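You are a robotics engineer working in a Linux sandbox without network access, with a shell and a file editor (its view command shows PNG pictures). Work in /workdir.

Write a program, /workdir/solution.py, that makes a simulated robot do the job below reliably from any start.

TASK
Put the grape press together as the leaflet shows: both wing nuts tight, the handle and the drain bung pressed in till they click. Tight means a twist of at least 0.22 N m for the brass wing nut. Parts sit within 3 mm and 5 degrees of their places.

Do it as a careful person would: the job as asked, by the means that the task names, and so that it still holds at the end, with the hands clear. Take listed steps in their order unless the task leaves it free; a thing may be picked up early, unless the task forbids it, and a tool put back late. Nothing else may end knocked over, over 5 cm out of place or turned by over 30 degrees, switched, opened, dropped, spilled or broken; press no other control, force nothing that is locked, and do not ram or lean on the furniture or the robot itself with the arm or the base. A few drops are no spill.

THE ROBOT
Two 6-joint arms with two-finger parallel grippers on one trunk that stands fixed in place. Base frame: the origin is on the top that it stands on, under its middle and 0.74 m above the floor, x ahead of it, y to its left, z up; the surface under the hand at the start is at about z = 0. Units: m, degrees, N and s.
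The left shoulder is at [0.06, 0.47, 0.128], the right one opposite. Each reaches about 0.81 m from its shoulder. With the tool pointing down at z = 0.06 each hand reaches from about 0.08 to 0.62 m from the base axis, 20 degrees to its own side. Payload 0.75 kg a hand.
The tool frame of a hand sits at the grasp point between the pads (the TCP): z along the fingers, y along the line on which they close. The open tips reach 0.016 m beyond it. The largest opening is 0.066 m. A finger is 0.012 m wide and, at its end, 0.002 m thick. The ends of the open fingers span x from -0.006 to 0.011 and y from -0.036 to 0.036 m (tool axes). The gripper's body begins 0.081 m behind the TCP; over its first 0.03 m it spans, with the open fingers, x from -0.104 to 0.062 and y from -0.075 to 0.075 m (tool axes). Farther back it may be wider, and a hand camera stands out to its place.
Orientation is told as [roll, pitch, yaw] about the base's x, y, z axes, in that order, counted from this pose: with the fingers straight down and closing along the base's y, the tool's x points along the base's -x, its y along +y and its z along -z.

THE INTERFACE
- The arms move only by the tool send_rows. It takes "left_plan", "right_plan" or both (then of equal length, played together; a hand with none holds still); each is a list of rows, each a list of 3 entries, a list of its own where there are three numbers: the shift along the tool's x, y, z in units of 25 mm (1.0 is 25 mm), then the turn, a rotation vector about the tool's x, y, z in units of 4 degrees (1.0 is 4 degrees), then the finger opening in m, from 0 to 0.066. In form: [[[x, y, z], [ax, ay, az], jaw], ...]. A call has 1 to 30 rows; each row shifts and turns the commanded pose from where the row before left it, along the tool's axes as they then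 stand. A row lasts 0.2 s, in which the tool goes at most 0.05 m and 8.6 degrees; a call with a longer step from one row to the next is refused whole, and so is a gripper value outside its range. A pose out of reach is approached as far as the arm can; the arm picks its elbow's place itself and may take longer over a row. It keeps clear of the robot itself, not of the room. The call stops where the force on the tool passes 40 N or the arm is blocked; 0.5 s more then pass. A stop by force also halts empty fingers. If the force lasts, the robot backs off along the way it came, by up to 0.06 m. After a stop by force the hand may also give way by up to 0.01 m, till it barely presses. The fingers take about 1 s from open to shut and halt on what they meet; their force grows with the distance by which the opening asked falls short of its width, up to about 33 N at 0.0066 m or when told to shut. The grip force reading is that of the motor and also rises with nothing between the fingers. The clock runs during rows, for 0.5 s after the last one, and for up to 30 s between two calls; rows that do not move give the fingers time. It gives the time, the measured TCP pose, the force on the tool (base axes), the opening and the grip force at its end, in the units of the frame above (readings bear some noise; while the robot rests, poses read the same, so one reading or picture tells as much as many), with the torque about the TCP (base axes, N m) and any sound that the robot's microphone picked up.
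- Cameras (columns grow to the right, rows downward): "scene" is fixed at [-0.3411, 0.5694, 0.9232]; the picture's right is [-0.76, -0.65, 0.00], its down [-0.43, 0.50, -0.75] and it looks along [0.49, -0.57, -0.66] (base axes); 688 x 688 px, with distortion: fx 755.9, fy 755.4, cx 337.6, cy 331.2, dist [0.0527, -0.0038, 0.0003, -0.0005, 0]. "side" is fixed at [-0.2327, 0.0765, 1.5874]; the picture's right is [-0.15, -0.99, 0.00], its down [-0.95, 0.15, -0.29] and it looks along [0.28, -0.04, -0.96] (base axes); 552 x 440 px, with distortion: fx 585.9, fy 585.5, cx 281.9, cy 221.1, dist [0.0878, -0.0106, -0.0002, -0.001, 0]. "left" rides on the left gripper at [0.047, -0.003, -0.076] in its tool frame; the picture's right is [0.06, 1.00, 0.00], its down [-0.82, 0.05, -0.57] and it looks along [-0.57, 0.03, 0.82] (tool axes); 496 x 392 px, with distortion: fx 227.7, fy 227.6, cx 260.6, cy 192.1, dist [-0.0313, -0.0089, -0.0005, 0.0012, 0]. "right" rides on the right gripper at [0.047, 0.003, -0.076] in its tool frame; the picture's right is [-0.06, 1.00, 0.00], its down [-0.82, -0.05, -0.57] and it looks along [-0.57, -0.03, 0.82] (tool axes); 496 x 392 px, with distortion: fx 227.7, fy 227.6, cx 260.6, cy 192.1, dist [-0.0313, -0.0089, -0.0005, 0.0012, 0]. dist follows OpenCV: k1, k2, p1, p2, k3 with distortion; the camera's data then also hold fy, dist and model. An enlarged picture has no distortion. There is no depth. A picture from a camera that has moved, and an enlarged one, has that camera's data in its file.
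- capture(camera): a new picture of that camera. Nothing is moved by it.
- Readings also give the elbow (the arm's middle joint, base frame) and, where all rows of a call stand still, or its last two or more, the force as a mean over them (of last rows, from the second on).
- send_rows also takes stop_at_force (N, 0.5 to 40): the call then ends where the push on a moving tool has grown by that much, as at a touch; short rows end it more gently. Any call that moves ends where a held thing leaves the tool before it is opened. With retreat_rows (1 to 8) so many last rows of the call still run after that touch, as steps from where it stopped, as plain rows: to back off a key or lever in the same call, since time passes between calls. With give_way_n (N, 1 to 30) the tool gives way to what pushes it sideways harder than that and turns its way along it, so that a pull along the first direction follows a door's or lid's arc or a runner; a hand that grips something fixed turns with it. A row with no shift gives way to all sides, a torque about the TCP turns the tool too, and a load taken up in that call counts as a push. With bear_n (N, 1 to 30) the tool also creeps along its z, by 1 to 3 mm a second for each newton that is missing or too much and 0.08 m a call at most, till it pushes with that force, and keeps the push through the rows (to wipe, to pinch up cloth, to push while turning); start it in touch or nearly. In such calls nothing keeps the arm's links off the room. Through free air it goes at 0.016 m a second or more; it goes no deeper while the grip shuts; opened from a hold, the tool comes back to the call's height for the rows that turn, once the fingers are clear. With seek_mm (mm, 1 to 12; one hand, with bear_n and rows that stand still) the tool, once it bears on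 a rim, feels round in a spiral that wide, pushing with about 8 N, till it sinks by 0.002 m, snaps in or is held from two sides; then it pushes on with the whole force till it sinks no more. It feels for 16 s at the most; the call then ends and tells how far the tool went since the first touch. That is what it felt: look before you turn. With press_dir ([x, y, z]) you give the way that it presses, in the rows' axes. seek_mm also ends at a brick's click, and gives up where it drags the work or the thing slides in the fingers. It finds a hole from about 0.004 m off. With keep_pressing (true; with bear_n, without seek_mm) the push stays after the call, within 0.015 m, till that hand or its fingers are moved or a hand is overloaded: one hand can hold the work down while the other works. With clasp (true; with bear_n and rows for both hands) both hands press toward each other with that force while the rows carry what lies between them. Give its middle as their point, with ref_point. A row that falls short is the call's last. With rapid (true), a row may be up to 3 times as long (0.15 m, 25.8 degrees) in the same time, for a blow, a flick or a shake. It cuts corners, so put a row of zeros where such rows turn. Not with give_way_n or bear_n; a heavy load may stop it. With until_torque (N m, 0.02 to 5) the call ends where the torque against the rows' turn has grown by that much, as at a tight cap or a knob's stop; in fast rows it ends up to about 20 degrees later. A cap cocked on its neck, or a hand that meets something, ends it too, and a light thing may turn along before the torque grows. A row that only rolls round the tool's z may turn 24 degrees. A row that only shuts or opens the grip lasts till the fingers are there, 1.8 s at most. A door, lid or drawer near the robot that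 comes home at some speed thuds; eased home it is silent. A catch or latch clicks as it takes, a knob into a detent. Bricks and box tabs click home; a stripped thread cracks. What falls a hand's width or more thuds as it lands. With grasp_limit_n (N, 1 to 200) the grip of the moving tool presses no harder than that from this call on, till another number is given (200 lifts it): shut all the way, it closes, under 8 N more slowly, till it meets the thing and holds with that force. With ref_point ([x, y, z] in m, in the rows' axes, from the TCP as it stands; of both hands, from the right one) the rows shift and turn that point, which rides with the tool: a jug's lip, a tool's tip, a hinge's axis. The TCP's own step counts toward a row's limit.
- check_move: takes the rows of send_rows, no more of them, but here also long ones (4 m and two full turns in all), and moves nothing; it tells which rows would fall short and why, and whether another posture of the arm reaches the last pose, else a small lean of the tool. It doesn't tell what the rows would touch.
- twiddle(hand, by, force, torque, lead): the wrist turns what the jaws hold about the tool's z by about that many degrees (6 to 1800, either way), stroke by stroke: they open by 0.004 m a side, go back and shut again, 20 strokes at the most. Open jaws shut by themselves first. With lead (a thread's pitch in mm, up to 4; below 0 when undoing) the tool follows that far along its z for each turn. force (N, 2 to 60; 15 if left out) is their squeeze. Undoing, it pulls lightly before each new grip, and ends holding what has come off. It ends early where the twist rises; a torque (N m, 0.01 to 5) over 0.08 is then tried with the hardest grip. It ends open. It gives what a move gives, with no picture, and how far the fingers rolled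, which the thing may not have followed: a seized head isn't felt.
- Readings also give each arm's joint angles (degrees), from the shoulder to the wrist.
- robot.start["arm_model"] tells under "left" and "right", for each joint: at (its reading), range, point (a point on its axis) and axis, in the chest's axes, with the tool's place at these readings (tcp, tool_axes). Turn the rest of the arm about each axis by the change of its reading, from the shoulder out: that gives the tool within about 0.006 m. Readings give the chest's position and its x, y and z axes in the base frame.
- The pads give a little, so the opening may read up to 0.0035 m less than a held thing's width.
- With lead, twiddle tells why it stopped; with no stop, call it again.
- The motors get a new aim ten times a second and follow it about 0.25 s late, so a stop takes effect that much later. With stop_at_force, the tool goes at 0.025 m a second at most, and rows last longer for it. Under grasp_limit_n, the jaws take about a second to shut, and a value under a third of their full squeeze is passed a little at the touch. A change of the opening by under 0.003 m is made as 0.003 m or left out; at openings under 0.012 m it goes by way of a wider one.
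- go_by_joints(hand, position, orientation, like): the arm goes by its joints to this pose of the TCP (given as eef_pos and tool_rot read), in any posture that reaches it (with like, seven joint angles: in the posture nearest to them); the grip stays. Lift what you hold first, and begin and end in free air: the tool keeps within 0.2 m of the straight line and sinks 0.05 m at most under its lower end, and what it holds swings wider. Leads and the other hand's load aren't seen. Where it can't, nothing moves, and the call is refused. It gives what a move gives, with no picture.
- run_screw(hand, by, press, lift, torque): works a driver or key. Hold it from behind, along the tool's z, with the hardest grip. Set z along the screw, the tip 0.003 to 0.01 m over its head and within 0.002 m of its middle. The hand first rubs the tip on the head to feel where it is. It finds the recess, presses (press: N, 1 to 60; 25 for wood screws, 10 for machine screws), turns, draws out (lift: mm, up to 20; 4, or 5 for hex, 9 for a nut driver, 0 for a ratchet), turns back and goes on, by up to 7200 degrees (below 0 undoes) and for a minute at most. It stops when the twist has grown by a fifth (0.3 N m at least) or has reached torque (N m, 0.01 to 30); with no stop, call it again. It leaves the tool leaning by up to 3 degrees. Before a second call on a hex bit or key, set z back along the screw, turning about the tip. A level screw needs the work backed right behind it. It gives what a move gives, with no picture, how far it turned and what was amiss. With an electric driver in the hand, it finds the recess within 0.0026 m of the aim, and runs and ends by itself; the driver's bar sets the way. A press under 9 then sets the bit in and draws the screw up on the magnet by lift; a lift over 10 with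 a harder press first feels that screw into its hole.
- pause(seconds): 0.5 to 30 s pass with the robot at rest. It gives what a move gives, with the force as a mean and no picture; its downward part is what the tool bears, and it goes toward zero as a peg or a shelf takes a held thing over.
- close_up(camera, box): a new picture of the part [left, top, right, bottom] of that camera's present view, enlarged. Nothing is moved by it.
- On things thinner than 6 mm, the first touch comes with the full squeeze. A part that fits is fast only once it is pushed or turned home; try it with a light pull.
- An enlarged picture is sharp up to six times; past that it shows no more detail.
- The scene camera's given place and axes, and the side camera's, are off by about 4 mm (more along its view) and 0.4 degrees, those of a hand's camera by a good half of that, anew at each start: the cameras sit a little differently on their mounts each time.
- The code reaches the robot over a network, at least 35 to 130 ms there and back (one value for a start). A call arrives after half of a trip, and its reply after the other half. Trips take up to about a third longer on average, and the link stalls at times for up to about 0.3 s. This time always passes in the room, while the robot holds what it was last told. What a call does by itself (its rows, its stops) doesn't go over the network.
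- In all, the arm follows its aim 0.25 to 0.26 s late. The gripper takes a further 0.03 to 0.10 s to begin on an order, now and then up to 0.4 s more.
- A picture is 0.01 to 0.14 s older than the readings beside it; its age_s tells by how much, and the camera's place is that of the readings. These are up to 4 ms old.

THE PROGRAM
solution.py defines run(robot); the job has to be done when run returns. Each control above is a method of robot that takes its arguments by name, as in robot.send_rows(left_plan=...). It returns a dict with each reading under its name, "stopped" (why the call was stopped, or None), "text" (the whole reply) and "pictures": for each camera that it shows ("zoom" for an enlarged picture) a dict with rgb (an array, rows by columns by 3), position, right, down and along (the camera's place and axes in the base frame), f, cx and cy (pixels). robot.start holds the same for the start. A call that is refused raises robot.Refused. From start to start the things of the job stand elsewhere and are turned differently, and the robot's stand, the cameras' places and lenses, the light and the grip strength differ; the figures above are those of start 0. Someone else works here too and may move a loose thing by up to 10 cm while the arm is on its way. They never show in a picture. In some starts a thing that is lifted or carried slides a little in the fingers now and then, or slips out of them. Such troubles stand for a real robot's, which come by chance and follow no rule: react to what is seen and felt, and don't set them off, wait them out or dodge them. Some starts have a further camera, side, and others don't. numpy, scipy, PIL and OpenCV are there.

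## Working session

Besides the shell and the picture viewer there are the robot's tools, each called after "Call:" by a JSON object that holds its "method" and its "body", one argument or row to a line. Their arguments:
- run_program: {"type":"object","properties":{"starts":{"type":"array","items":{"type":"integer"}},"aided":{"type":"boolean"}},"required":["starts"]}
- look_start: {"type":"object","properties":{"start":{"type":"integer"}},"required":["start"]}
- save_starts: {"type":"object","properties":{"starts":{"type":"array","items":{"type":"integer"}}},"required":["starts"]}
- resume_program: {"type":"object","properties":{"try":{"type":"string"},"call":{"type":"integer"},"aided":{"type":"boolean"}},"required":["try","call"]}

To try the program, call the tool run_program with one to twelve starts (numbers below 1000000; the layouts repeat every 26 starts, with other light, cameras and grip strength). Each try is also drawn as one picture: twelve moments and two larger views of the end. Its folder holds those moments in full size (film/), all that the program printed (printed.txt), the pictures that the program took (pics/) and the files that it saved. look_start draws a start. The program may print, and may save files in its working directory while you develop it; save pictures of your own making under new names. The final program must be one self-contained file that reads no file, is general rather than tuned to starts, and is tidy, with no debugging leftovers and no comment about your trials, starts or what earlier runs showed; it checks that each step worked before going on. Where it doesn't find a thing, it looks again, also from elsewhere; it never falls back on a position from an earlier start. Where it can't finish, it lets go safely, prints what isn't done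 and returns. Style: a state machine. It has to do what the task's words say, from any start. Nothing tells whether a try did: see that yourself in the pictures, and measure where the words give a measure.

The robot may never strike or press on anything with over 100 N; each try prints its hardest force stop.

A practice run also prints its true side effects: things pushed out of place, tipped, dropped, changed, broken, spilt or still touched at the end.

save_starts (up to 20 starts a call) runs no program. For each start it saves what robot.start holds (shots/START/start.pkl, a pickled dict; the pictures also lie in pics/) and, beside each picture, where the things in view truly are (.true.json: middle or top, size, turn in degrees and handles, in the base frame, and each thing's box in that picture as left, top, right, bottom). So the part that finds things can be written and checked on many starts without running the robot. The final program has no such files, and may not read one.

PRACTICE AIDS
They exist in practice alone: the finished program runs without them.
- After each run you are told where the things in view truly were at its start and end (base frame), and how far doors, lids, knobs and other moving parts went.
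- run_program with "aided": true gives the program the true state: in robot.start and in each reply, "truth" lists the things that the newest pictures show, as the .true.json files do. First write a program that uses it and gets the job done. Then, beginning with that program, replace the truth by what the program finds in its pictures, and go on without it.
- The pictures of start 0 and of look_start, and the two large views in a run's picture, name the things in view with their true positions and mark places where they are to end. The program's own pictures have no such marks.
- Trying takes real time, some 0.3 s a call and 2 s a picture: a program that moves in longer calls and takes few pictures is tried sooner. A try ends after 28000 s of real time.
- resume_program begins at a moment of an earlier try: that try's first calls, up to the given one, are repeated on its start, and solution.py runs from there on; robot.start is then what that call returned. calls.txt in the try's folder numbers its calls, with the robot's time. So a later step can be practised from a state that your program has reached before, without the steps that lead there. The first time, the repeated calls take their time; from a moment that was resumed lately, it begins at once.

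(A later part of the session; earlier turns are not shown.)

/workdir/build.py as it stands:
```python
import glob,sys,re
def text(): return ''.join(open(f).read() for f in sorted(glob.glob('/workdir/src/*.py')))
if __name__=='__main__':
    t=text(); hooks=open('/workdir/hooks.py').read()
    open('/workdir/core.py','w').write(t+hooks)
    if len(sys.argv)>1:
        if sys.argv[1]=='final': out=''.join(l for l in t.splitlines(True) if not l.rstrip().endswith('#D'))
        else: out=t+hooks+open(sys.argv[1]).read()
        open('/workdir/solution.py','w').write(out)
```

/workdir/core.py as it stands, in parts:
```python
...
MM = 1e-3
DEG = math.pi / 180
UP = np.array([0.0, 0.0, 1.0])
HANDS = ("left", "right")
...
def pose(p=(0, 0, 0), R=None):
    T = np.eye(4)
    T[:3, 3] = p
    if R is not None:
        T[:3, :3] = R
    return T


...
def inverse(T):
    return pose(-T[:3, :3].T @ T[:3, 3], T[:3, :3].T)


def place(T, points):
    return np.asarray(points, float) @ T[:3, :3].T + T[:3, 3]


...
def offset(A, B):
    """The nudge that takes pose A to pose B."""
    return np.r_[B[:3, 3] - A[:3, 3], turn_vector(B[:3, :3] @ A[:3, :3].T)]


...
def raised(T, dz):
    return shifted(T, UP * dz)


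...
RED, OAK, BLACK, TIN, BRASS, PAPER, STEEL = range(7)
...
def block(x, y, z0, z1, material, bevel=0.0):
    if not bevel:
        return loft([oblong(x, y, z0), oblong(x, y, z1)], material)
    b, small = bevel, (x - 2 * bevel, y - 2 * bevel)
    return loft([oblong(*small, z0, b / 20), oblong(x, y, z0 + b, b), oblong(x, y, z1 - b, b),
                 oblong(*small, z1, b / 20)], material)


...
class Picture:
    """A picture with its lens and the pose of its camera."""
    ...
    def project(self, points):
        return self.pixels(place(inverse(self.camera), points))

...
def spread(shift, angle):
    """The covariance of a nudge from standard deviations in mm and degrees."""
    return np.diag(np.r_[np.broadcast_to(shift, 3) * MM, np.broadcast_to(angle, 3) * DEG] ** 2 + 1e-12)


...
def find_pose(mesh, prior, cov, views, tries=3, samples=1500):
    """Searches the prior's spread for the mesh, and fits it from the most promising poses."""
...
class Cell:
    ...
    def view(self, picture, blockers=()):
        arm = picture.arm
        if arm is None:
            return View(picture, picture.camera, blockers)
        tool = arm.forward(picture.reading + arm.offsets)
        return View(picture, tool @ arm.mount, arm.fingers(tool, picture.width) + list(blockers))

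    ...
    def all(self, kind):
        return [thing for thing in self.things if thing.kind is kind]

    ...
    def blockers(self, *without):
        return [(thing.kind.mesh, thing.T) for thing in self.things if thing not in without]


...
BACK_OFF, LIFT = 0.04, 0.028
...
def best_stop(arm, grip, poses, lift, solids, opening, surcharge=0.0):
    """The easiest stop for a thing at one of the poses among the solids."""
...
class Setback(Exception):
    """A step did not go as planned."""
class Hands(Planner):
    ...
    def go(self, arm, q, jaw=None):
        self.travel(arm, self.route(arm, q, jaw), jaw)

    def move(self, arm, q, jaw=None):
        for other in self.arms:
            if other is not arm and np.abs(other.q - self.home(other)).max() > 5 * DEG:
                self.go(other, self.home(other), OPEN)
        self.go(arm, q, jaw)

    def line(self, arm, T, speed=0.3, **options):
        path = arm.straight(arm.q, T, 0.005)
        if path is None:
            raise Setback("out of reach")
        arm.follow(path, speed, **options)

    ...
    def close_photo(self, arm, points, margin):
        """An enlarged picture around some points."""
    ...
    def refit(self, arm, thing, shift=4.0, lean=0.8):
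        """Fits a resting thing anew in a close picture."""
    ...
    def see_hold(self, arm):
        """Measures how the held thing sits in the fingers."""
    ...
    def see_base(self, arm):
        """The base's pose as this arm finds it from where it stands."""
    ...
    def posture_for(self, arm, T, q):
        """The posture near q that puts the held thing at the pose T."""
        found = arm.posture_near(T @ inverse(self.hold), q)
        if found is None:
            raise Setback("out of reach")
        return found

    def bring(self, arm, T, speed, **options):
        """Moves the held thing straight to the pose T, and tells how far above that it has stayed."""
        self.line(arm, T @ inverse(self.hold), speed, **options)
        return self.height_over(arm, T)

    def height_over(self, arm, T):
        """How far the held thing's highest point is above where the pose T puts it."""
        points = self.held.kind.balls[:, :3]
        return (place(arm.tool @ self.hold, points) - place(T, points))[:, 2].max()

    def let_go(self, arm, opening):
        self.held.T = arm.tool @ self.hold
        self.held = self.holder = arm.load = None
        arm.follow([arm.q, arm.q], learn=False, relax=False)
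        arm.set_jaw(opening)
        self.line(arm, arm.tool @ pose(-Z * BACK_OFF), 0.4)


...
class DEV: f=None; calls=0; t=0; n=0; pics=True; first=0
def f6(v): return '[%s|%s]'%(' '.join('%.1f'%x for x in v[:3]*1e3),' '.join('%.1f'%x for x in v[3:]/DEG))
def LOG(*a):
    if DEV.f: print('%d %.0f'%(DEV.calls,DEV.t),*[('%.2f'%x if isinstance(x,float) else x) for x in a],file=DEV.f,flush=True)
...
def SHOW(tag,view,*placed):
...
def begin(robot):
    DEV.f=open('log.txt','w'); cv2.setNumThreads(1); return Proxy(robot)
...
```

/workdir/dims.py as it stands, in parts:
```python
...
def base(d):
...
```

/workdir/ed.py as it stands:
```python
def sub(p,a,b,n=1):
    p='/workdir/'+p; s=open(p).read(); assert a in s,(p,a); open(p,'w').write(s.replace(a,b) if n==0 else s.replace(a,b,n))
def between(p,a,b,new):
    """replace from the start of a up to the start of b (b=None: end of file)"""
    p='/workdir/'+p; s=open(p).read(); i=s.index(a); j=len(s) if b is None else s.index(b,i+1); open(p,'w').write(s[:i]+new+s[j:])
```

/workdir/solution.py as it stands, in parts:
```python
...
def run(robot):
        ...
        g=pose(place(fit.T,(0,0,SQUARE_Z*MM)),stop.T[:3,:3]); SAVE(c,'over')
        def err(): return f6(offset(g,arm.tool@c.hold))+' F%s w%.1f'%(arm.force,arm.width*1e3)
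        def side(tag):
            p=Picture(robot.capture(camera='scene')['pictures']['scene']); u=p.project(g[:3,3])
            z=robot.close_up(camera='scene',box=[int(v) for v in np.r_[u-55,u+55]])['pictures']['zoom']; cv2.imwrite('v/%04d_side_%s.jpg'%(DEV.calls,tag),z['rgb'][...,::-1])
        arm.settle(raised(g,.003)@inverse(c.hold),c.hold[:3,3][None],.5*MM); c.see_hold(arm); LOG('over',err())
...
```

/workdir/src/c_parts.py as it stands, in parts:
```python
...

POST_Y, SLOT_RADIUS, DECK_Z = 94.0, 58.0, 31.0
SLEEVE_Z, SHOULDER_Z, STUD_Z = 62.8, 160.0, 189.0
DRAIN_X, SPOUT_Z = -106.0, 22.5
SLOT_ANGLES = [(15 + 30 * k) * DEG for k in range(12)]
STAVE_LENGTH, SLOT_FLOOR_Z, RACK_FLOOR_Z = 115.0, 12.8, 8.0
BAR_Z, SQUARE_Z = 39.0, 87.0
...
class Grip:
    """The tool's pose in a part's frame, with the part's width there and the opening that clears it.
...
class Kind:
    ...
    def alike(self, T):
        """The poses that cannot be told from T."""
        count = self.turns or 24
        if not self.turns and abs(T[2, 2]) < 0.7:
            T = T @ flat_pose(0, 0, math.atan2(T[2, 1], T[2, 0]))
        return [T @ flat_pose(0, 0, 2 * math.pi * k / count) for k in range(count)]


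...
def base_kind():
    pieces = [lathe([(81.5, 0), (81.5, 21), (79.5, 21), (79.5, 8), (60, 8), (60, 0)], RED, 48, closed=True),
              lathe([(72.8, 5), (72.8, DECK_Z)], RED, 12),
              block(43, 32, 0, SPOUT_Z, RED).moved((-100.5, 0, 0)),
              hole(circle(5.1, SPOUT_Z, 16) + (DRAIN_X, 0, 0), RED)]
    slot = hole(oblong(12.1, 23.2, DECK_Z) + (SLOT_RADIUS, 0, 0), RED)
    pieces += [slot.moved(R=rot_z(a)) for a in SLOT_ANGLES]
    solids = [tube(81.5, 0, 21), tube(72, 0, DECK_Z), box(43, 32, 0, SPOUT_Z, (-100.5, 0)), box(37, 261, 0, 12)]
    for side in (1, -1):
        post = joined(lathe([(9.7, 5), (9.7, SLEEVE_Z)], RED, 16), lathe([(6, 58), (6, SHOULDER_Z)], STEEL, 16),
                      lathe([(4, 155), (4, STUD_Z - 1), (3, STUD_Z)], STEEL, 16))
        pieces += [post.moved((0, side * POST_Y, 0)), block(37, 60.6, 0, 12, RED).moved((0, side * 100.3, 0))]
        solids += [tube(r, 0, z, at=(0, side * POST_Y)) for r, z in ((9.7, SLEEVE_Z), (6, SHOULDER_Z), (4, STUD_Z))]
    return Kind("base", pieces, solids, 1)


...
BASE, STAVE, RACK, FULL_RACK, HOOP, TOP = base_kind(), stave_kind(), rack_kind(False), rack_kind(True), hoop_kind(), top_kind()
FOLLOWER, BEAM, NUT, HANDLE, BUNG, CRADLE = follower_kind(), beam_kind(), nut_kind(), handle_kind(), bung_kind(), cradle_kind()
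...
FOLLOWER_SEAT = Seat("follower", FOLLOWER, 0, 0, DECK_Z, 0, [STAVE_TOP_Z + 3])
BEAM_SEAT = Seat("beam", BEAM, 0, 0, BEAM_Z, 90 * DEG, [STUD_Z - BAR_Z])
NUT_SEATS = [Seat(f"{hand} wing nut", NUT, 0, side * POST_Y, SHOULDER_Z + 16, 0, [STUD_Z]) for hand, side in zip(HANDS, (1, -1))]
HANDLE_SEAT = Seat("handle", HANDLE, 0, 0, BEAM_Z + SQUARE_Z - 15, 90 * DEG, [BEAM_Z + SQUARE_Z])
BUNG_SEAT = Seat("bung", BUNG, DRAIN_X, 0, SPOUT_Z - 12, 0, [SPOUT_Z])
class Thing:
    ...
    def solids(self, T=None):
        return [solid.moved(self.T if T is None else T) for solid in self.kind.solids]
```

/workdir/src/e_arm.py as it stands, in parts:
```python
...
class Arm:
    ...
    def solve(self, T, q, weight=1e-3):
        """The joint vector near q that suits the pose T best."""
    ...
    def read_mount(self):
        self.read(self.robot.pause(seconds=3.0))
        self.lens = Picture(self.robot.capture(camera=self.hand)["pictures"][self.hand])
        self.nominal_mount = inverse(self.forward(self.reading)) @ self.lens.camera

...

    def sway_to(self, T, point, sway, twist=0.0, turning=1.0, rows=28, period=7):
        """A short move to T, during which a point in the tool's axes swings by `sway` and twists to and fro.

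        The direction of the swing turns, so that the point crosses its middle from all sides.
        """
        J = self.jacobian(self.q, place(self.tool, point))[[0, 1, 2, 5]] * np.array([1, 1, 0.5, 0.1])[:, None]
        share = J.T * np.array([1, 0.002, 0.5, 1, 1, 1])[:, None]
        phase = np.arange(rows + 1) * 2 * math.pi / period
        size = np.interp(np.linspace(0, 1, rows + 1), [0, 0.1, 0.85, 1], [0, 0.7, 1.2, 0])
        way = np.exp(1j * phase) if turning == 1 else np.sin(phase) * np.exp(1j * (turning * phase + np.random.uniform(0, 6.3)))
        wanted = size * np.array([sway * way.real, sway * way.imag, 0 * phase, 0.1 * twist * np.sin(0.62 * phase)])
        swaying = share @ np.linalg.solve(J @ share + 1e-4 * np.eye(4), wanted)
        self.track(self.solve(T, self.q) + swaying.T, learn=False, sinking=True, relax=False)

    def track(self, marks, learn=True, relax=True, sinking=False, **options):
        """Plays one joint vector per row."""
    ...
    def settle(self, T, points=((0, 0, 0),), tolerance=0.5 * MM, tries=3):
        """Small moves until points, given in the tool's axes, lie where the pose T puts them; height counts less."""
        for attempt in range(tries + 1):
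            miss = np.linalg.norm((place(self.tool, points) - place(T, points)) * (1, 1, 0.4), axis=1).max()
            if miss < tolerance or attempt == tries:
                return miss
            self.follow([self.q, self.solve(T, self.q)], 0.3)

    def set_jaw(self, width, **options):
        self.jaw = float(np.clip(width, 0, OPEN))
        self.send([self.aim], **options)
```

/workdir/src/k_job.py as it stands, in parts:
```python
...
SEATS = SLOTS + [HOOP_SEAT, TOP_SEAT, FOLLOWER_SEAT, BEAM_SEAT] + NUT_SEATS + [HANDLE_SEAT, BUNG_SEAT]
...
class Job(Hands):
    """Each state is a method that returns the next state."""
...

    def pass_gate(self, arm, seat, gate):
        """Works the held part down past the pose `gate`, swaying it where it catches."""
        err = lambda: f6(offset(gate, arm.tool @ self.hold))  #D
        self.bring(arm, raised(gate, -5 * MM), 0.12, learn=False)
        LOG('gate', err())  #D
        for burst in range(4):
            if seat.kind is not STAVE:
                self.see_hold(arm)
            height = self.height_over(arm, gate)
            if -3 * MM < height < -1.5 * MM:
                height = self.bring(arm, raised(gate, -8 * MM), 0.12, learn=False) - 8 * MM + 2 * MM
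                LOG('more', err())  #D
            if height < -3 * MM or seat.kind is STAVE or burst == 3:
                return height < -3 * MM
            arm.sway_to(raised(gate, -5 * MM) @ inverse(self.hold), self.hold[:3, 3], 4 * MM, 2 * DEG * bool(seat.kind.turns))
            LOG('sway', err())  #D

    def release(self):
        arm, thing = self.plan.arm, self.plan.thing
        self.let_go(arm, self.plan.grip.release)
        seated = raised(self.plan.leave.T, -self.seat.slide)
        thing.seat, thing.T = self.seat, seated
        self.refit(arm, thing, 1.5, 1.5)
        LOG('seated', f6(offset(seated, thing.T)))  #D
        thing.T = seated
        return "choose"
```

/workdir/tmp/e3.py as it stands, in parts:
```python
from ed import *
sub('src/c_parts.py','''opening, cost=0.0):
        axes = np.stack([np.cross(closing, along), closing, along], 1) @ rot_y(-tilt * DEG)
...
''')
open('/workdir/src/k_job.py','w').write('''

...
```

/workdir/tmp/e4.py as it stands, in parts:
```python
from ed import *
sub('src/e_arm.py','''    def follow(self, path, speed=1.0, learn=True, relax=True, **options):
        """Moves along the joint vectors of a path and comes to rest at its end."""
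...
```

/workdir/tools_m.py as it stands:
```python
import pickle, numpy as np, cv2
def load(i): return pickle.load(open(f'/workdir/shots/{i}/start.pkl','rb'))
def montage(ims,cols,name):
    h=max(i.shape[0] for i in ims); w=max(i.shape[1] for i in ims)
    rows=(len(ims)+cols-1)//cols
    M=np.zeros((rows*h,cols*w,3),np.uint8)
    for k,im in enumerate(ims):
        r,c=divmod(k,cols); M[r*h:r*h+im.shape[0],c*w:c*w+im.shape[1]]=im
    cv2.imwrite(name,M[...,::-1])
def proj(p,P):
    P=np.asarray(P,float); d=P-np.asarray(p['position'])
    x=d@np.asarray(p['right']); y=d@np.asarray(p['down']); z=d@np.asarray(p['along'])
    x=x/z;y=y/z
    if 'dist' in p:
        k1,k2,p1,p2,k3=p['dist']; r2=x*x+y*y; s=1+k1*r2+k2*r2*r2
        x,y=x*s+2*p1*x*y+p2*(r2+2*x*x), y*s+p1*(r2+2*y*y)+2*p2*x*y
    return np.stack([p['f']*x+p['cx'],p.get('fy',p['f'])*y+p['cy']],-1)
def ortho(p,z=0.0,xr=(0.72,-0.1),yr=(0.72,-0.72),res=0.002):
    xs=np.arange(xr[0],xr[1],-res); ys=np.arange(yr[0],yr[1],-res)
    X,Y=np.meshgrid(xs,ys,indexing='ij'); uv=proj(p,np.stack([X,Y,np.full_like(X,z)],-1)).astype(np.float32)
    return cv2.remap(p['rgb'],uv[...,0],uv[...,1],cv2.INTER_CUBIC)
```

```bash
cd /workdir && cat runs/029_start2/log.txt | cut -c1-220; ls runs; cat runs/029_start2/printed.txt | tail
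```

```text
0 0 resume (10.629999999999933, '/workdir/runs/024_start2/s/0487_16.pkl')
487 0 share [('l', 0, np.float64(0.8))]
487 0 == handle left grip 4 0.76 [ 0.29 -0.1   0.19]
489 884 !! send_rows stopped in row 15 (left hand): the force on the tool passed its limit at 67 N (the readings are from after the stop); the commanded pose is now the measured one [] 
489 884 Traceback (most recent call last):
  File "solution.py", line 2012, in run
    c.plan,_=c.share_out([seat]); c.take(); arm=c.plan.arm; stop=c.plan.leave; H=arm.hand
                                  ~~~~~~^^
  File "solution.py", line 1867, in take
    self.grasp(plan.arm, plan.thing, plan.grip, plan.take)
    ~~~~~~~~~~^^^^^^^^^^^^^^^^^^^^^^^^^^^^^^^^^^^^^^^^^^^^
  File "solution.py", line 1763, in grasp
    self.move(arm, stop.back, grip.opening)
    ~~~~~~~~~^^^^^^^^^^^^^^^^^^^^^^^^^^^^^^
  File "solution.py", line 1686, in move
    self.go(arm, q, jaw)
    ~~~~~~~^^^^^^^^^^^^^
  File "solution.py", line 1680, in go
    self.travel(arm, self.route(arm, q, jaw), jaw)
    ~~~~~~~~~~~^^^^^^^^^^^^^^^^^^^^^^^^^^^^^^^^^^^
  File "solution.py", line 1677, in travel
    arm.follow(path, np.clip(room / 0.025, 0.25, 1.0))
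    ~~~~~~~~~~^^^^^^^^^^^^^^^^^^^^^^^^^^^^^^^^^^^^^^^^
  File "solution.py", line 1028, in follow
    self.track(self.paced(path, speed), **options)
    ~~~~~~~~~~^^^^^^^^^^^^^^^^^^^^^^^^^^^^^^^^^^^^
  File "solution.py", line 1054, in track
    self.send(aims, **options)
    ~~~~~~~~~^^^^^^^^^^^^^^^^^
  File "solution.py", line 1024, in send
    raise Stopped(self.reply["stopped"])
<run_path>.Stopped: stopped in row 15 (left hand): the force on the tool passed its limit at 67 N (the readings are from after the stop); the commanded pose is now the measured one

003_start0
004_start0
005_start0
005_start26
006_start23
006_start5
006_start8
007_start1
007_start4
007_start8
007_start9
008_start0
008_start1
009_start4
010_start4
011_start4
012_start12
012_start14
012_start16
012_start19
012_start2
012_start22
012_start23
012_start3
012_start5
012_start6
012_start7
012_start9
013_start4
014_start4
015_start4
016_start2
016_start4
016_start6
016_start9
017_start4
018_start4
019_start4
020_start4
021_start2
022_start2
023_start2
024_start2
025_start2
026_start2
027_start2
028_start2
029_start2
```

View /workdir/runs/029_start2/film.png

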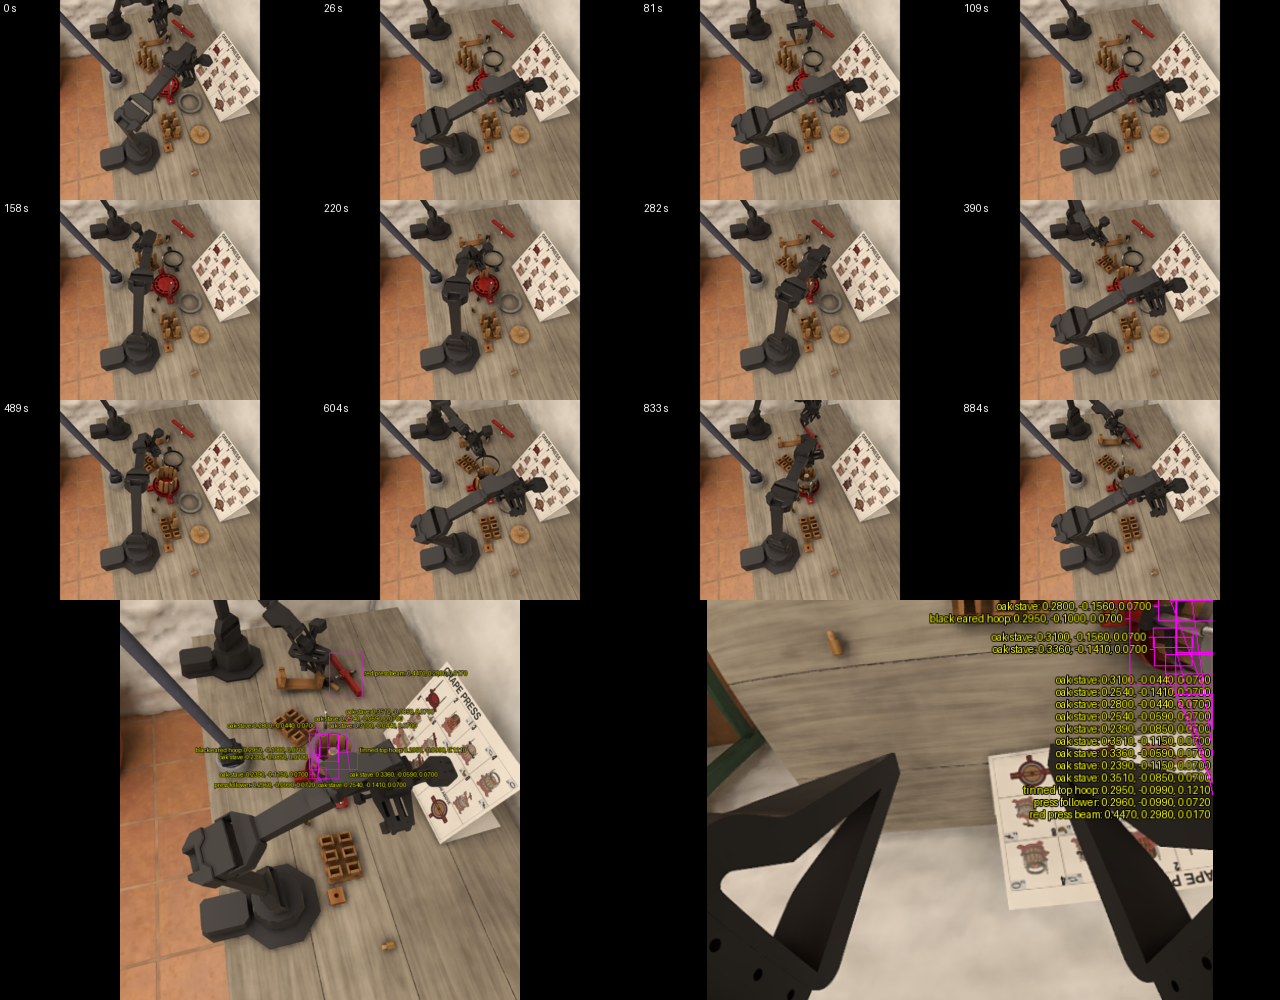

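```bash
cd /workdir
cat > tmp/e.py <<'EOF'
from ed import *
p='src/c_parts.py'
sub(p,"POST_Y, SLOT_RADIUS, DECK_Z = 94.0, 58.0, 31.0\nSLEEVE_Z, SHOULDER_Z, STUD_Z = 62.8, 160.0, 189.0\nDRAIN_X, SPOUT_Z = -106.0, 22.5",
 "POST_Y, SLOT_RADIUS, DECK_Z = 94.0, 58.0, 30.1\nSLEEVE_Z, SHOULDER_Z, STUD_Z = 62.0, 159.0, 188.0\nDRAIN_X, SPOUT_Z = -106.0, 21.7")
sub(p,"115.0, 12.8, 8.0","115.7, 12.0, 8.0")
sub(p,"[(81.5, 0), (81.5, 21), (79.5, 21), (79.5, 8), (60, 8), (60, 0)]","[(81.5, 0), (81.5, 20.2), (79.5, 20.2), (79.5, 7.2), (60, 7.2), (60, 0)]")
sub(p,"block(37, 60.6, 0, 12, RED)","block(37, 60.6, 0, 11.3, RED)")
sub(p,"[(6, 58), (6, SHOULDER_Z)]","[(6, 57), (6, SHOULDER_Z)]")
sub(p,"90 * DEG, [STUD_Z - BAR_Z])","90 * DEG, [STUD_Z - BAR_Z - 0.5])")
p='src/k_job.py'
between(p,"    def pass_gate","    def release",'''    def pass_gate(self, arm, seat, gate):
        """Works the held part down past the pose `gate`, swaying it where it catches."""
        err = lambda: f6(offset(gate, arm.tool @ self.hold))  #D
        self.bring(arm, raised(gate, -(5 if seat.kind is STAVE else 4) * MM), 0.12, learn=False)
        LOG('gate', err())  #D
        for burst in range(4):
            if seat.kind is not STAVE:
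                self.see_hold(arm)
            height = self.height_over(arm, gate)
            if -3 * MM < height < -1.2 * MM:
                height = self.bring(arm, raised(gate, -7 * MM), 0.12, learn=False) - 6 * MM
                LOG('more', err())  #D
            if height < -3 * MM or seat.kind is STAVE or burst == 3:
                return height < -3 * MM
            arm.push = -UP * 3, self.hold[:3, 3]
            arm.sway_to(raised(gate, -1 * MM) @ inverse(self.hold), self.hold[:3, 3], 4.5 * MM, 1.5 * DEG * bool(seat.kind.turns))
            arm.push = None
            LOG('sway', err())  #D

''')
sub('src/e_arm.py',"twist=0.0, turning=1.0, rows=28","twist=0.0, turning=0.13, rows=28")
sub('src/e_arm.py',"np.exp(1j * phase) if turning == 1 else np.sin(phase)","np.sin(phase)")
EOF
./py tmp/e.py
cat > x_12.py <<'EOF'

def side(robot,point,tag,r=55):
    for cam in [n for n in robot.start['pictures'] if n not in HANDS][:1]:
        u=Picture(robot.start['pictures'][cam]).project(point)
        z=robot.close_up(camera=cam,box=[int(v) for v in np.r_[u-r,u+r]])['pictures']['zoom']; cv2.imwrite('v/%04d_side_%s.jpg'%(DEV.calls,tag),z['rgb'][...,::-1])
def drive(c,until):
    while not until(): c.state=getattr(c,c.state)()
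def press(c,th,top,robot):
    grips=[Grip((0,0,top),cl,-Z,t,0,0,abs(t)/30,pinch=np.array([2.2,0,16])) for cl in (X,Y) for t in (-15,-8,0,8,15,25)]
    best=min(((best_stop(a,g,th.kind.alike(th.T),LIFT,c.solids(th),0.,g.cost),a,g) for a in c.arms for g in grips),key=lambda o:o[0].cost)
    st,arm,g=best; LOG('press',arm.hand,grips.index(g),st.cost,st.at/DEG); tip=np.array([2.2,0,16])*MM
    c.move(arm,st.lifted,.04); c.refit(arm,th,1.5,2); arm.set_jaw(0)
    tool=pose(place(th.T,(0,0,top*MM)),(st.T@g.T)[:3,:3])@pose(-tip)
    arm.settle(raised(tool,.004),tip[None]); c.line(arm,raised(tool,-.001),.12,learn=False); q=arm.solve(tool,arm.q)
    for F in (3,6,9,12,15,18,21,24,27,30):
        arm.push=(-UP*F,tip)
        try: arm.track(np.array([q,q]),learn=False,relax=False,sinking=True)
        except Stopped: break
        LOG(F,(place(arm.tool,tip)-place(tool,tip))*1e3,arm.force,[l for l in arm.reply['text'].split('\n') if not l.startswith(('left_','right_','chest','t:'))])
    arm.push=None; c.line(arm,raised(tool,.03),learn=False); arm.set_jaw(.04); T=th.T; c.refit(arm,th,3,2); LOG('after',f6(offset(T,th.T)),f6(offset(c.base.T@c.seat.T,th.T))); side(robot,th.centre,'pressed')
def trial(c,robot,seat,top):
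    SEATS[:]=[seat]; c.state='choose'; drive(c,lambda:c.state=='insert')
    arm=c.plan.arm; stop=c.plan.leave
    c.see_hold(arm)
    c.go(arm,c.posture_for(arm,raised(stop.T,seat.lift),stop.lifted)); c.see_hold(arm); LOG('q',arm.q/DEG)
    B=c.see_base(arm); g=raised(pose((B@seat.T)[:3,3],stop.T[:3,:3]),seat.gates[0])
    if seat is HANDLE_SEAT:
        beam=c.all(BEAM)[0]; T0=beam.T
        pic=c.close_photo(arm,place(beam.T,[(0,0,.04),(0,0,.1)]),.03); view=c.view(pic,c.blockers(beam,c.held)+[(HANDLE.mesh,arm.tool@c.hold)])
        fit=find_pose(BEAM.mesh,T0,spread((1.5,1.5,1.5),.4),[view]); LOG('beam',f6(offset(T0,fit.T)),fit.share,fit.count,f6(np.sqrt(np.diag(fit.cov)))); SHOW('beam',view,(BEAM.mesh,fit.T),(HANDLE.mesh,arm.tool@c.hold))
        g=pose(place(fit.T,(0,0,SQUARE_Z*MM)),stop.T[:3,:3])
    def err(): return f6(offset(g,arm.tool@c.hold))+' F%s w%.1f'%(arm.force,arm.width*1e3)
    def z(): return (arm.tool@c.hold)[2,3]-g[2,3]
    arm.settle(raised(g,.003)@inverse(c.hold),c.hold[:3,3][None],.5*MM); c.see_hold(arm); LOG('over',err())
    c.bring(arm,raised(g,-.004),.12,learn=False); c.see_hold(arm); LOG('touch',err())
    for k in range(3):
        if z()<-.003: break
        arm.push=(-UP*2,c.hold[:3,3]); arm.sway_to(raised(g,-.001)@inverse(c.hold),c.hold[:3,3],3.5*MM,2*DEG*bool(seat.kind.turns)); arm.push=None; c.see_hold(arm); LOG('sway',err())
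    side(robot,g[:3,3],'a')
    if z()<-.0015:
        c.bring(arm,raised(g,z()-.008),.12,learn=False); c.see_hold(arm); LOG('down',err())
        th=c.held; c.let_go(arm,c.plan.grip.release); c.refit(arm,th,1.5,2); LOG('free',f6(offset(g,th.T))); side(robot,g[:3,3],'b'); th.seat=seat
        press(c,th,top,robot)
    else: raise Setback('not in')
def run(robot):
    robot=begin(robot); c=Job(robot)
    try:
        SEATS[:]=[BEAM_SEAT]; drive(c,lambda:c.state=='done')
        trial(c,robot,HANDLE_SEAT,30.2); trial(c,robot,BUNG_SEAT,32)
    except Exception: LOG(traceback.format_exc())
EOF
python3 build.py x_12.py
```

```text
(no output)
```

Call:
{"method": "run_program", "body": {
  "starts": [2,7,14]
}}

```text
start 2: the program ran to its end; ended at 168 s after 73 calls; force stops 0; side effects: gp beam is still touched; picture: runs/030_start2/film.png
truly, at the start (base frame, m): oak stave middle [0.171, 0.124, 0.066], turned -59.0 degrees; oak stave middle [0.216, 0.151, 0.066], turned -59.0 degrees; oak stave middle [0.194, 0.084, 0.066], turned -59.0 degrees; oak stave middle [0.239, 0.111, 0.066], turned -59.0 degrees; oak stave middle [0.218, 0.045, 0.066], turned -59.0 degrees; oak stave middle [0.263, 0.072, 0.066], turned -59.0 degrees; oak stave middle [0.221, -0.333, 0.066], turned -90.0 degrees; oak stave middle [0.273, -0.334, 0.066], turned -90.0 degrees; oak stave middle [0.221, -0.379, 0.066], turned -90.0 degrees; oak stave middle [0.273, -0.38, 0.066], turned -90.0 degrees; oak stave middle [0.221, -0.425, 0.066], turned -90.0 degrees; oak stave middle [0.273, -0.426, 0.066], turned -90.0 degrees; black eared hoop middle [0.397, 0.106, 0.008], turned -90.0 degrees; tinned top hoop middle [0.402, -0.251, 0.01], turned 6.0 degrees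; press follower middle [0.396, -0.452, 0.042], turned 98.0 degrees; red press beam middle [0.529, 0.338, 0.044], turned -65.0 degrees
truly, at the end (base frame, m): oak stave middle [0.171, 0.124, 0.066], turned -59.0 degrees; oak stave middle [0.216, 0.151, 0.066], turned -59.0 degrees; oak stave middle [0.194, 0.084, 0.066], turned -59.0 degrees; oak stave middle [0.239, 0.111, 0.066], turned -59.0 degrees; oak stave middle [0.218, 0.045, 0.066], turned -59.0 degrees; oak stave middle [0.263, 0.072, 0.066], turned -59.0 degrees; oak stave middle [0.221, -0.333, 0.066], turned -90.0 degrees; oak stave middle [0.273, -0.334, 0.066], turned -90.0 degrees; oak stave middle [0.221, -0.379, 0.066], turned -90.0 degrees; oak stave middle [0.273, -0.38, 0.066], turned -90.0 degrees; oak stave middle [0.221, -0.425, 0.066], turned -90.0 degrees; oak stave middle [0.273, -0.426, 0.066], turned -90.0 degrees; black eared hoop middle [0.397, 0.106, 0.008], turned -90.0 degrees; tinned top hoop middle [0.402, -0.251, 0.01], turned 6.0 degrees; press follower middle [0.396, -0.452, 0.042], turned 98.0 degrees; red press beam middle [0.529, 0.338, 0.044], turned -65.0 degrees

start 7: the program ran to its end; ended at 264 s after 129 calls; force stops 0; side effects: gp handle is still touched; picture: runs/030_start7/film.png
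truly, at the start (base frame, m): oak stave middle [0.234, 0.266, 0.066], turned -93.0 degrees; oak stave middle [0.286, 0.264, 0.066], turned -93.0 degrees; oak stave middle [0.232, 0.22, 0.066], turned -93.0 degrees; oak stave middle [0.284, 0.218, 0.066], turned -93.0 degrees; oak stave middle [0.23, 0.174, 0.066], turned -93.0 degrees; oak stave middle [0.282, 0.172, 0.066], turned -93.0 degrees; oak stave middle [0.134, -0.135, 0.066], turned -121.0 degrees; oak stave middle [0.179, -0.162, 0.066], turned -121.0 degrees; oak stave middle [0.111, -0.175, 0.066], turned -121.0 degrees; oak stave middle [0.155, -0.202, 0.066], turned -121.0 degrees; oak stave middle [0.087, -0.215, 0.066], turned -121.0 degrees; oak stave middle [0.132, -0.241, 0.066], turned -121.0 degrees; black eared hoop middle [0.395, 0.165, 0.008], turned -90.0 degrees; tinned top hoop middle [0.335, -0.287, 0.01], turned -79.0 degrees; press follower middle [0.528, -0.386, 0.042], turned 101.0 degrees; red press beam middle [0.145, 0.112, 0.044], turned -101.0 degrees
truly, at the end (base frame, m): oak stave middle [0.234, 0.266, 0.066], turned -93.0 degrees; oak stave middle [0.286, 0.264, 0.066], turned -93.0 degrees; oak stave middle [0.232, 0.22, 0.066], turned -93.0 degrees; oak stave middle [0.284, 0.218, 0.066], turned -93.0 degrees; oak stave middle [0.23, 0.174, 0.066], turned -93.0 degrees; oak stave middle [0.282, 0.172, 0.066], turned -93.0 degrees; oak stave middle [0.134, -0.135, 0.066], turned -121.0 degrees; oak stave middle [0.179, -0.162, 0.066], turned -121.0 degrees; oak stave middle [0.111, -0.175, 0.066], turned -121.0 degrees; oak stave middle [0.155, -0.202, 0.066], turned -121.0 degrees; oak stave middle [0.087, -0.215, 0.066], turned -121.0 degrees; oak stave middle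 [0.132, -0.241, 0.066], turned -121.0 degrees; black eared hoop middle [0.395, 0.165, 0.008], turned -90.0 degrees; tinned top hoop middle [0.335, -0.287, 0.01], turned -79.0 degrees; press follower middle [0.528, -0.386, 0.042], turned 101.0 degrees; red press beam middle [0.295, -0.051, 0.163], turned -90.0 degrees

start 14: the program ran to its end; ended at 170 s after 74 calls; force stops 0; side effects: gp beam is still touched; picture: runs/030_start14/film.png
truly, at the start (base frame, m): oak stave middle [0.125, 0.185, 0.066], turned -114.0 degrees; oak stave middle [0.172, 0.164, 0.066], turned -114.0 degrees; oak stave middle [0.106, 0.143, 0.066], turned -114.0 degrees; oak stave middle [0.153, 0.122, 0.066], turned -114.0 degrees; oak stave middle [0.087, 0.101, 0.066], turned -114.0 degrees; oak stave middle [0.134, 0.08, 0.066], turned -114.0 degrees; oak stave middle [0.21, -0.172, 0.066], turned -110.0 degrees; oak stave middle [0.259, -0.19, 0.066], turned -110.0 degrees; oak stave middle [0.194, -0.215, 0.066], turned -110.0 degrees; oak stave middle [0.243, -0.233, 0.066], turned -110.0 degrees; oak stave middle [0.178, -0.259, 0.066], turned -110.0 degrees; oak stave middle [0.227, -0.276, 0.066], turned -110.0 degrees; black eared hoop middle [0.395, 0.215, 0.008], turned -90.0 degrees; tinned top hoop middle [0.434, -0.188, 0.01], turned -1.0 degrees; press follower middle [0.407, -0.439, 0.042], turned 76.0 degrees; red press beam middle [0.355, 0.115, 0.044], turned -74.0 degrees
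truly, at the end (base frame, m): oak stave middle [0.125, 0.185, 0.066], turned -114.0 degrees; oak stave middle [0.172, 0.164, 0.066], turned -114.0 degrees; oak stave middle [0.106, 0.143, 0.066], turned -114.0 degrees; oak stave middle [0.153, 0.122, 0.066], turned -114.0 degrees; oak stave middle [0.087, 0.101, 0.066], turned -114.0 degrees; oak stave middle [0.134, 0.08, 0.066], turned -114.0 degrees; oak stave middle [0.21, -0.172, 0.066], turned -110.0 degrees; oak stave middle [0.259, -0.19, 0.066], turned -110.0 degrees; oak stave middle [0.194, -0.215, 0.066], turned -110.0 degrees; oak stave middle [0.243, -0.233, 0.066], turned -110.0 degrees; oak stave middle [0.178, -0.259, 0.066], turned -110.0 degrees; oak stave middle [0.227, -0.276, 0.066], turned -110.0 degrees; black eared hoop middle [0.395, 0.215, 0.008], turned -90.0 degrees; tinned top hoop middle [0.434, -0.188, 0.01], turned -1.0 degrees; press follower middle [0.407, -0.439, 0.042], turned 76.0 degrees; red press beam middle [0.355, 0.116, 0.044], turned -74.0 degrees
```

```bash
cd /workdir; for s in 2 7 14; do echo "--- $s"; ./lg 030_start$s 150 | grep -v found; done
```

```text
--- 2
68 147 share [('l', 0, 30.9)]
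68 147 == relay beam left grip 7 0.43 [ 0.1  -0.03  0.  ]
70 163 refit beam [0.0 0.8 0.8|0.0 -0.6 0.3] 0.77 628
72 167 at [0.2 -0.6 -0.8|-0.0 -0.1 -0.0] q [-15.47  28.17  76.22   0.17  74.96 -41.44]
73 168 shut [-0.3 -0.0 -0.7|0.1 0.1 -0.0] 14.30 33.20
73 168 Traceback (most recent call last):
<run_path>.Setback: the fingers missed the beam

--- 7
67 139 share [('r', 0, 30.3)]
67 139 == relay beam left grip 8 0.03 [0.13 0.03 0.  ]
69 156 refit beam [1.6 -0.3 -0.9|0.3 -0.6 0.1] 0.71 614
71 159 at [0.4 1.1 0.7|0.2 0.2 0.1] q [-81.82   5.93 110.53  11.25  61.14 -75.93]
74 164 shut [-0.3 -1.0 2.9|-0.6 -0.2 -0.1] 9.70 32.80
76 165 hold beam [-0.8 0.5 -0.1|-0.2 -0.7 0.2] 0.68 602 w 9.70
78 168 hold beam [-0.1 -0.2 -0.2|0.3 -0.2 0.1] 0.67 604 w 9.70
80 172 down 3.78
83 176 share [('r', 0, 0.2)]
83 176 == beam right grip 8 0.17 [ 0.29 -0.05  0.12]
86 186 refit beam [-0.4 4.6 -1.9|-0.5 -0.4 -0.0] 0.75 622
88 190 at [-0.0 -1.1 2.0|-0.1 0.1 0.1] q [ 86.07  33.08  68.45 -10.46  78.52  87.99]
90 192 shut [0.2 -0.0 0.7|0.0 0.1 0.1] 9.70 32.50
93 198 hold beam [-1.0 0.1 0.9|-0.2 -1.2 -0.1] 0.64 606 w 9.70
95 199 base [-0.1 -0.5 -0.4|-0.3 0.0 -0.0] 0.69 581
96 201 over [-0.3 0.1 30.9|0.2 -0.0 -0.1]
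97 203 gate [-0.5 -1.0 0.4|0.3 -0.3 0.1]
98 203 hold beam [0.6 -0.6 -0.1|0.7 0.6 0.0] 0.64 608 w 9.70
99 210 sway [-0.6 -0.6 -6.5|-0.7 0.5 0.4]
100 210 hold beam [-1.2 0.9 0.3|-0.9 -1.1 0.2] 0.64 600 w 9.70
101 212 down [0.2 0.8 -0.8|0.4 -0.1 -0.0]
105 217 refit beam [-0.5 0.5 -1.9|-0.4 0.1 0.0] 0.71 643
105 217 seated [-0.5 0.5 -1.9|-0.4 0.1 0.0]
105 217 share [('l', 0, np.float64(2.9))]
105 217 == handle left grip 4 2.90 [ 0.29 -0.05  0.19]
108 225 refit handle [1.4 1.2 1.2|0.6 0.5 0.2] 0.50 433
109 228 at [0.3 0.1 1.2|-0.2 -0.4 -0.2] q [ -8.29   3.06 135.92  -5.88  11.21   8.59]
110 229 shut [0.6 0.6 1.3|-0.2 -0.5 0.1] 15.00 32.90
112 231 hold handle [0.0 -0.2 -0.7|0.4 -0.2 1.5] 0.53 338 w 15.00
114 236 hold handle [-0.2 0.3 0.0|-0.1 0.1 -0.3] 0.56 322 w 14.70
114 236 q [-82.32  15.84 108.5  -65.2  -59.17 137.58]
115 236 base [2.1 1.9 0.1|0.1 -0.1 0.3] 0.76 35
116 236 beam [0.3 -0.1 -1.0|-0.2 0.2 0.0] 0.76 119 [0.6 0.7 0.4|0.3 0.3 0.3]
120 241 hold handle [0.6 -0.6 0.3|-0.7 0.2 1.2] 0.55 324 w 14.70
120 241 over [-0.1 2.0 1.7|0.6 -1.0 0.1] F[-0.8  2.8 -3.1] w14.7
122 243 hold handle [-0.1 0.8 0.4|-1.8 -0.1 -0.2] 0.54 317 w 14.70
122 243 touch [1.5 0.9 -1.0|-1.4 -1.7 -0.0] F[ 0.7  3.  -2.1] w14.7
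124 250 hold handle [0.7 1.4 -0.4|0.8 6.2 -3.5] 0.52 302 w 14.30
124 250 sway [2.9 1.8 -0.5|-2.1 1.9 6.0] F[ 3.4 -3.7  6.8] w14.3
126 257 hold handle [1.8 0.2 1.3|-0.2 6.0 -0.6] 0.55 296 w 14.00
126 257 sway [3.4 1.5 -0.7|-0.7 -0.5 5.8] F[-1.4  0.1  4.6] w14.0
128 264 hold handle [2.3 0.7 2.1|0.5 6.2 -1.8] 0.61 264 w 14.00
128 264 sway [4.2 1.1 0.1|-1.0 0.8 5.9] F[ 1.9 -8.   6.9] w14.0
129 264 Traceback (most recent call last):
<run_path>.Setback: not in

--- 14
67 144 share [('l', 0, np.float64(1.0))]
67 144 == beam left grip 10 1.01 [0.29 0.   0.12]
69 162 refit beam [-1.3 -0.8 -0.2|-0.8 1.1 0.5] 0.73 574
71 166 at [-0.8 -0.9 1.4|-0.4 -0.2 -0.2] q [-39.33  33.    73.5  -26.    91.23 127.62]
74 170 shut [0.1 -0.1 -0.9|-0.1 0.1 0.2] 14.40 30.60
74 170 Traceback (most recent call last):
<run_path>.Setback: the fingers missed the beam
```

```bash
cd /workdir && cat mv.py; ls runs/030_start7/v runs/030_start2/v runs/030_start14/v; ./py - <<'EOF'
import cv2,numpy as np
f=['030_start2/v/0070_refit_beam','030_start7/v/0076_hold_beam','030_start7/v/0116_beam','030_start7/v/0120_hold_handle','030_start7/v/0122_hold_handle','030_start7/v/0128_hold_handle']
ims=[cv2.imread('runs/%s.jpg'%x) for x in f]
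ims=[cv2.resize(i,(496,392)) for i in ims]
cv2.imwrite('tmp/a.png',np.vstack([np.hstack(ims[:3]),np.hstack(ims[3:])]))
EOF
```

```text
import sys,glob,cv2,numpy as np
from tools_m import montage
# mv.py run cols size pattern...
run=sys.argv[1]; cols=int(sys.argv[2]); size=int(sys.argv[3]); fs=[]
for p in sys.argv[4:]: fs+=sorted(glob.glob(f'/workdir/runs/{run}/v/{p}*.jpg'))
ims=[]
for f in fs:
    im=cv2.imread(f)[...,::-1]; k=size/im.shape[1]; im=cv2.resize(im,None,fx=k,fy=k,interpolation=cv2.INTER_AREA if k<1 else cv2.INTER_CUBIC).copy()
    cv2.putText(im,f.split('/')[-3][:3]+'.'+f.split('/')[-3][9:]+' '+f.split('/')[-1][:-4],(3,12),0,.42,(0,0,255),1); ims.append(im)
montage(ims,cols,'/workdir/tmp/a.png'); print(len(ims))
runs/030_start14/v:
0069_refit_beam.jpg
0069_refit_beam.npz

runs/030_start2/v:
0070_refit_beam.jpg
0070_refit_beam.npz

runs/030_start7/v:
0069_refit_beam.jpg
0069_refit_beam.npz
0076_hold_beam.jpg
0076_hold_beam.npz
0078_hold_beam.jpg
0078_hold_beam.npz
0086_refit_beam.jpg
0086_refit_beam.npz
0093_hold_beam.jpg
0093_hold_beam.npz
0095_base.jpg
0095_base.npz
0098_hold_beam.jpg
0098_hold_beam.npz
0100_hold_beam.jpg
0100_hold_beam.npz
0105_refit_beam.jpg
0105_refit_beam.npz
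0108_refit_handle.jpg
0108_refit_handle.npz
0112_hold_handle.jpg
0112_hold_handle.npz
0114_hold_handle.jpg
0114_hold_handle.npz
0115_base.jpg
0115_base.npz
0116_beam.jpg
0116_beam.npz
0120_hold_handle.jpg
0120_hold_handle.npz
0122_hold_handle.jpg
0122_hold_handle.npz
0124_hold_handle.jpg
0124_hold_handle.npz
0126_hold_handle.jpg
0126_hold_handle.npz
0128_hold_handle.jpg
0128_hold_handle.npz
0129_side_a.jpg
```

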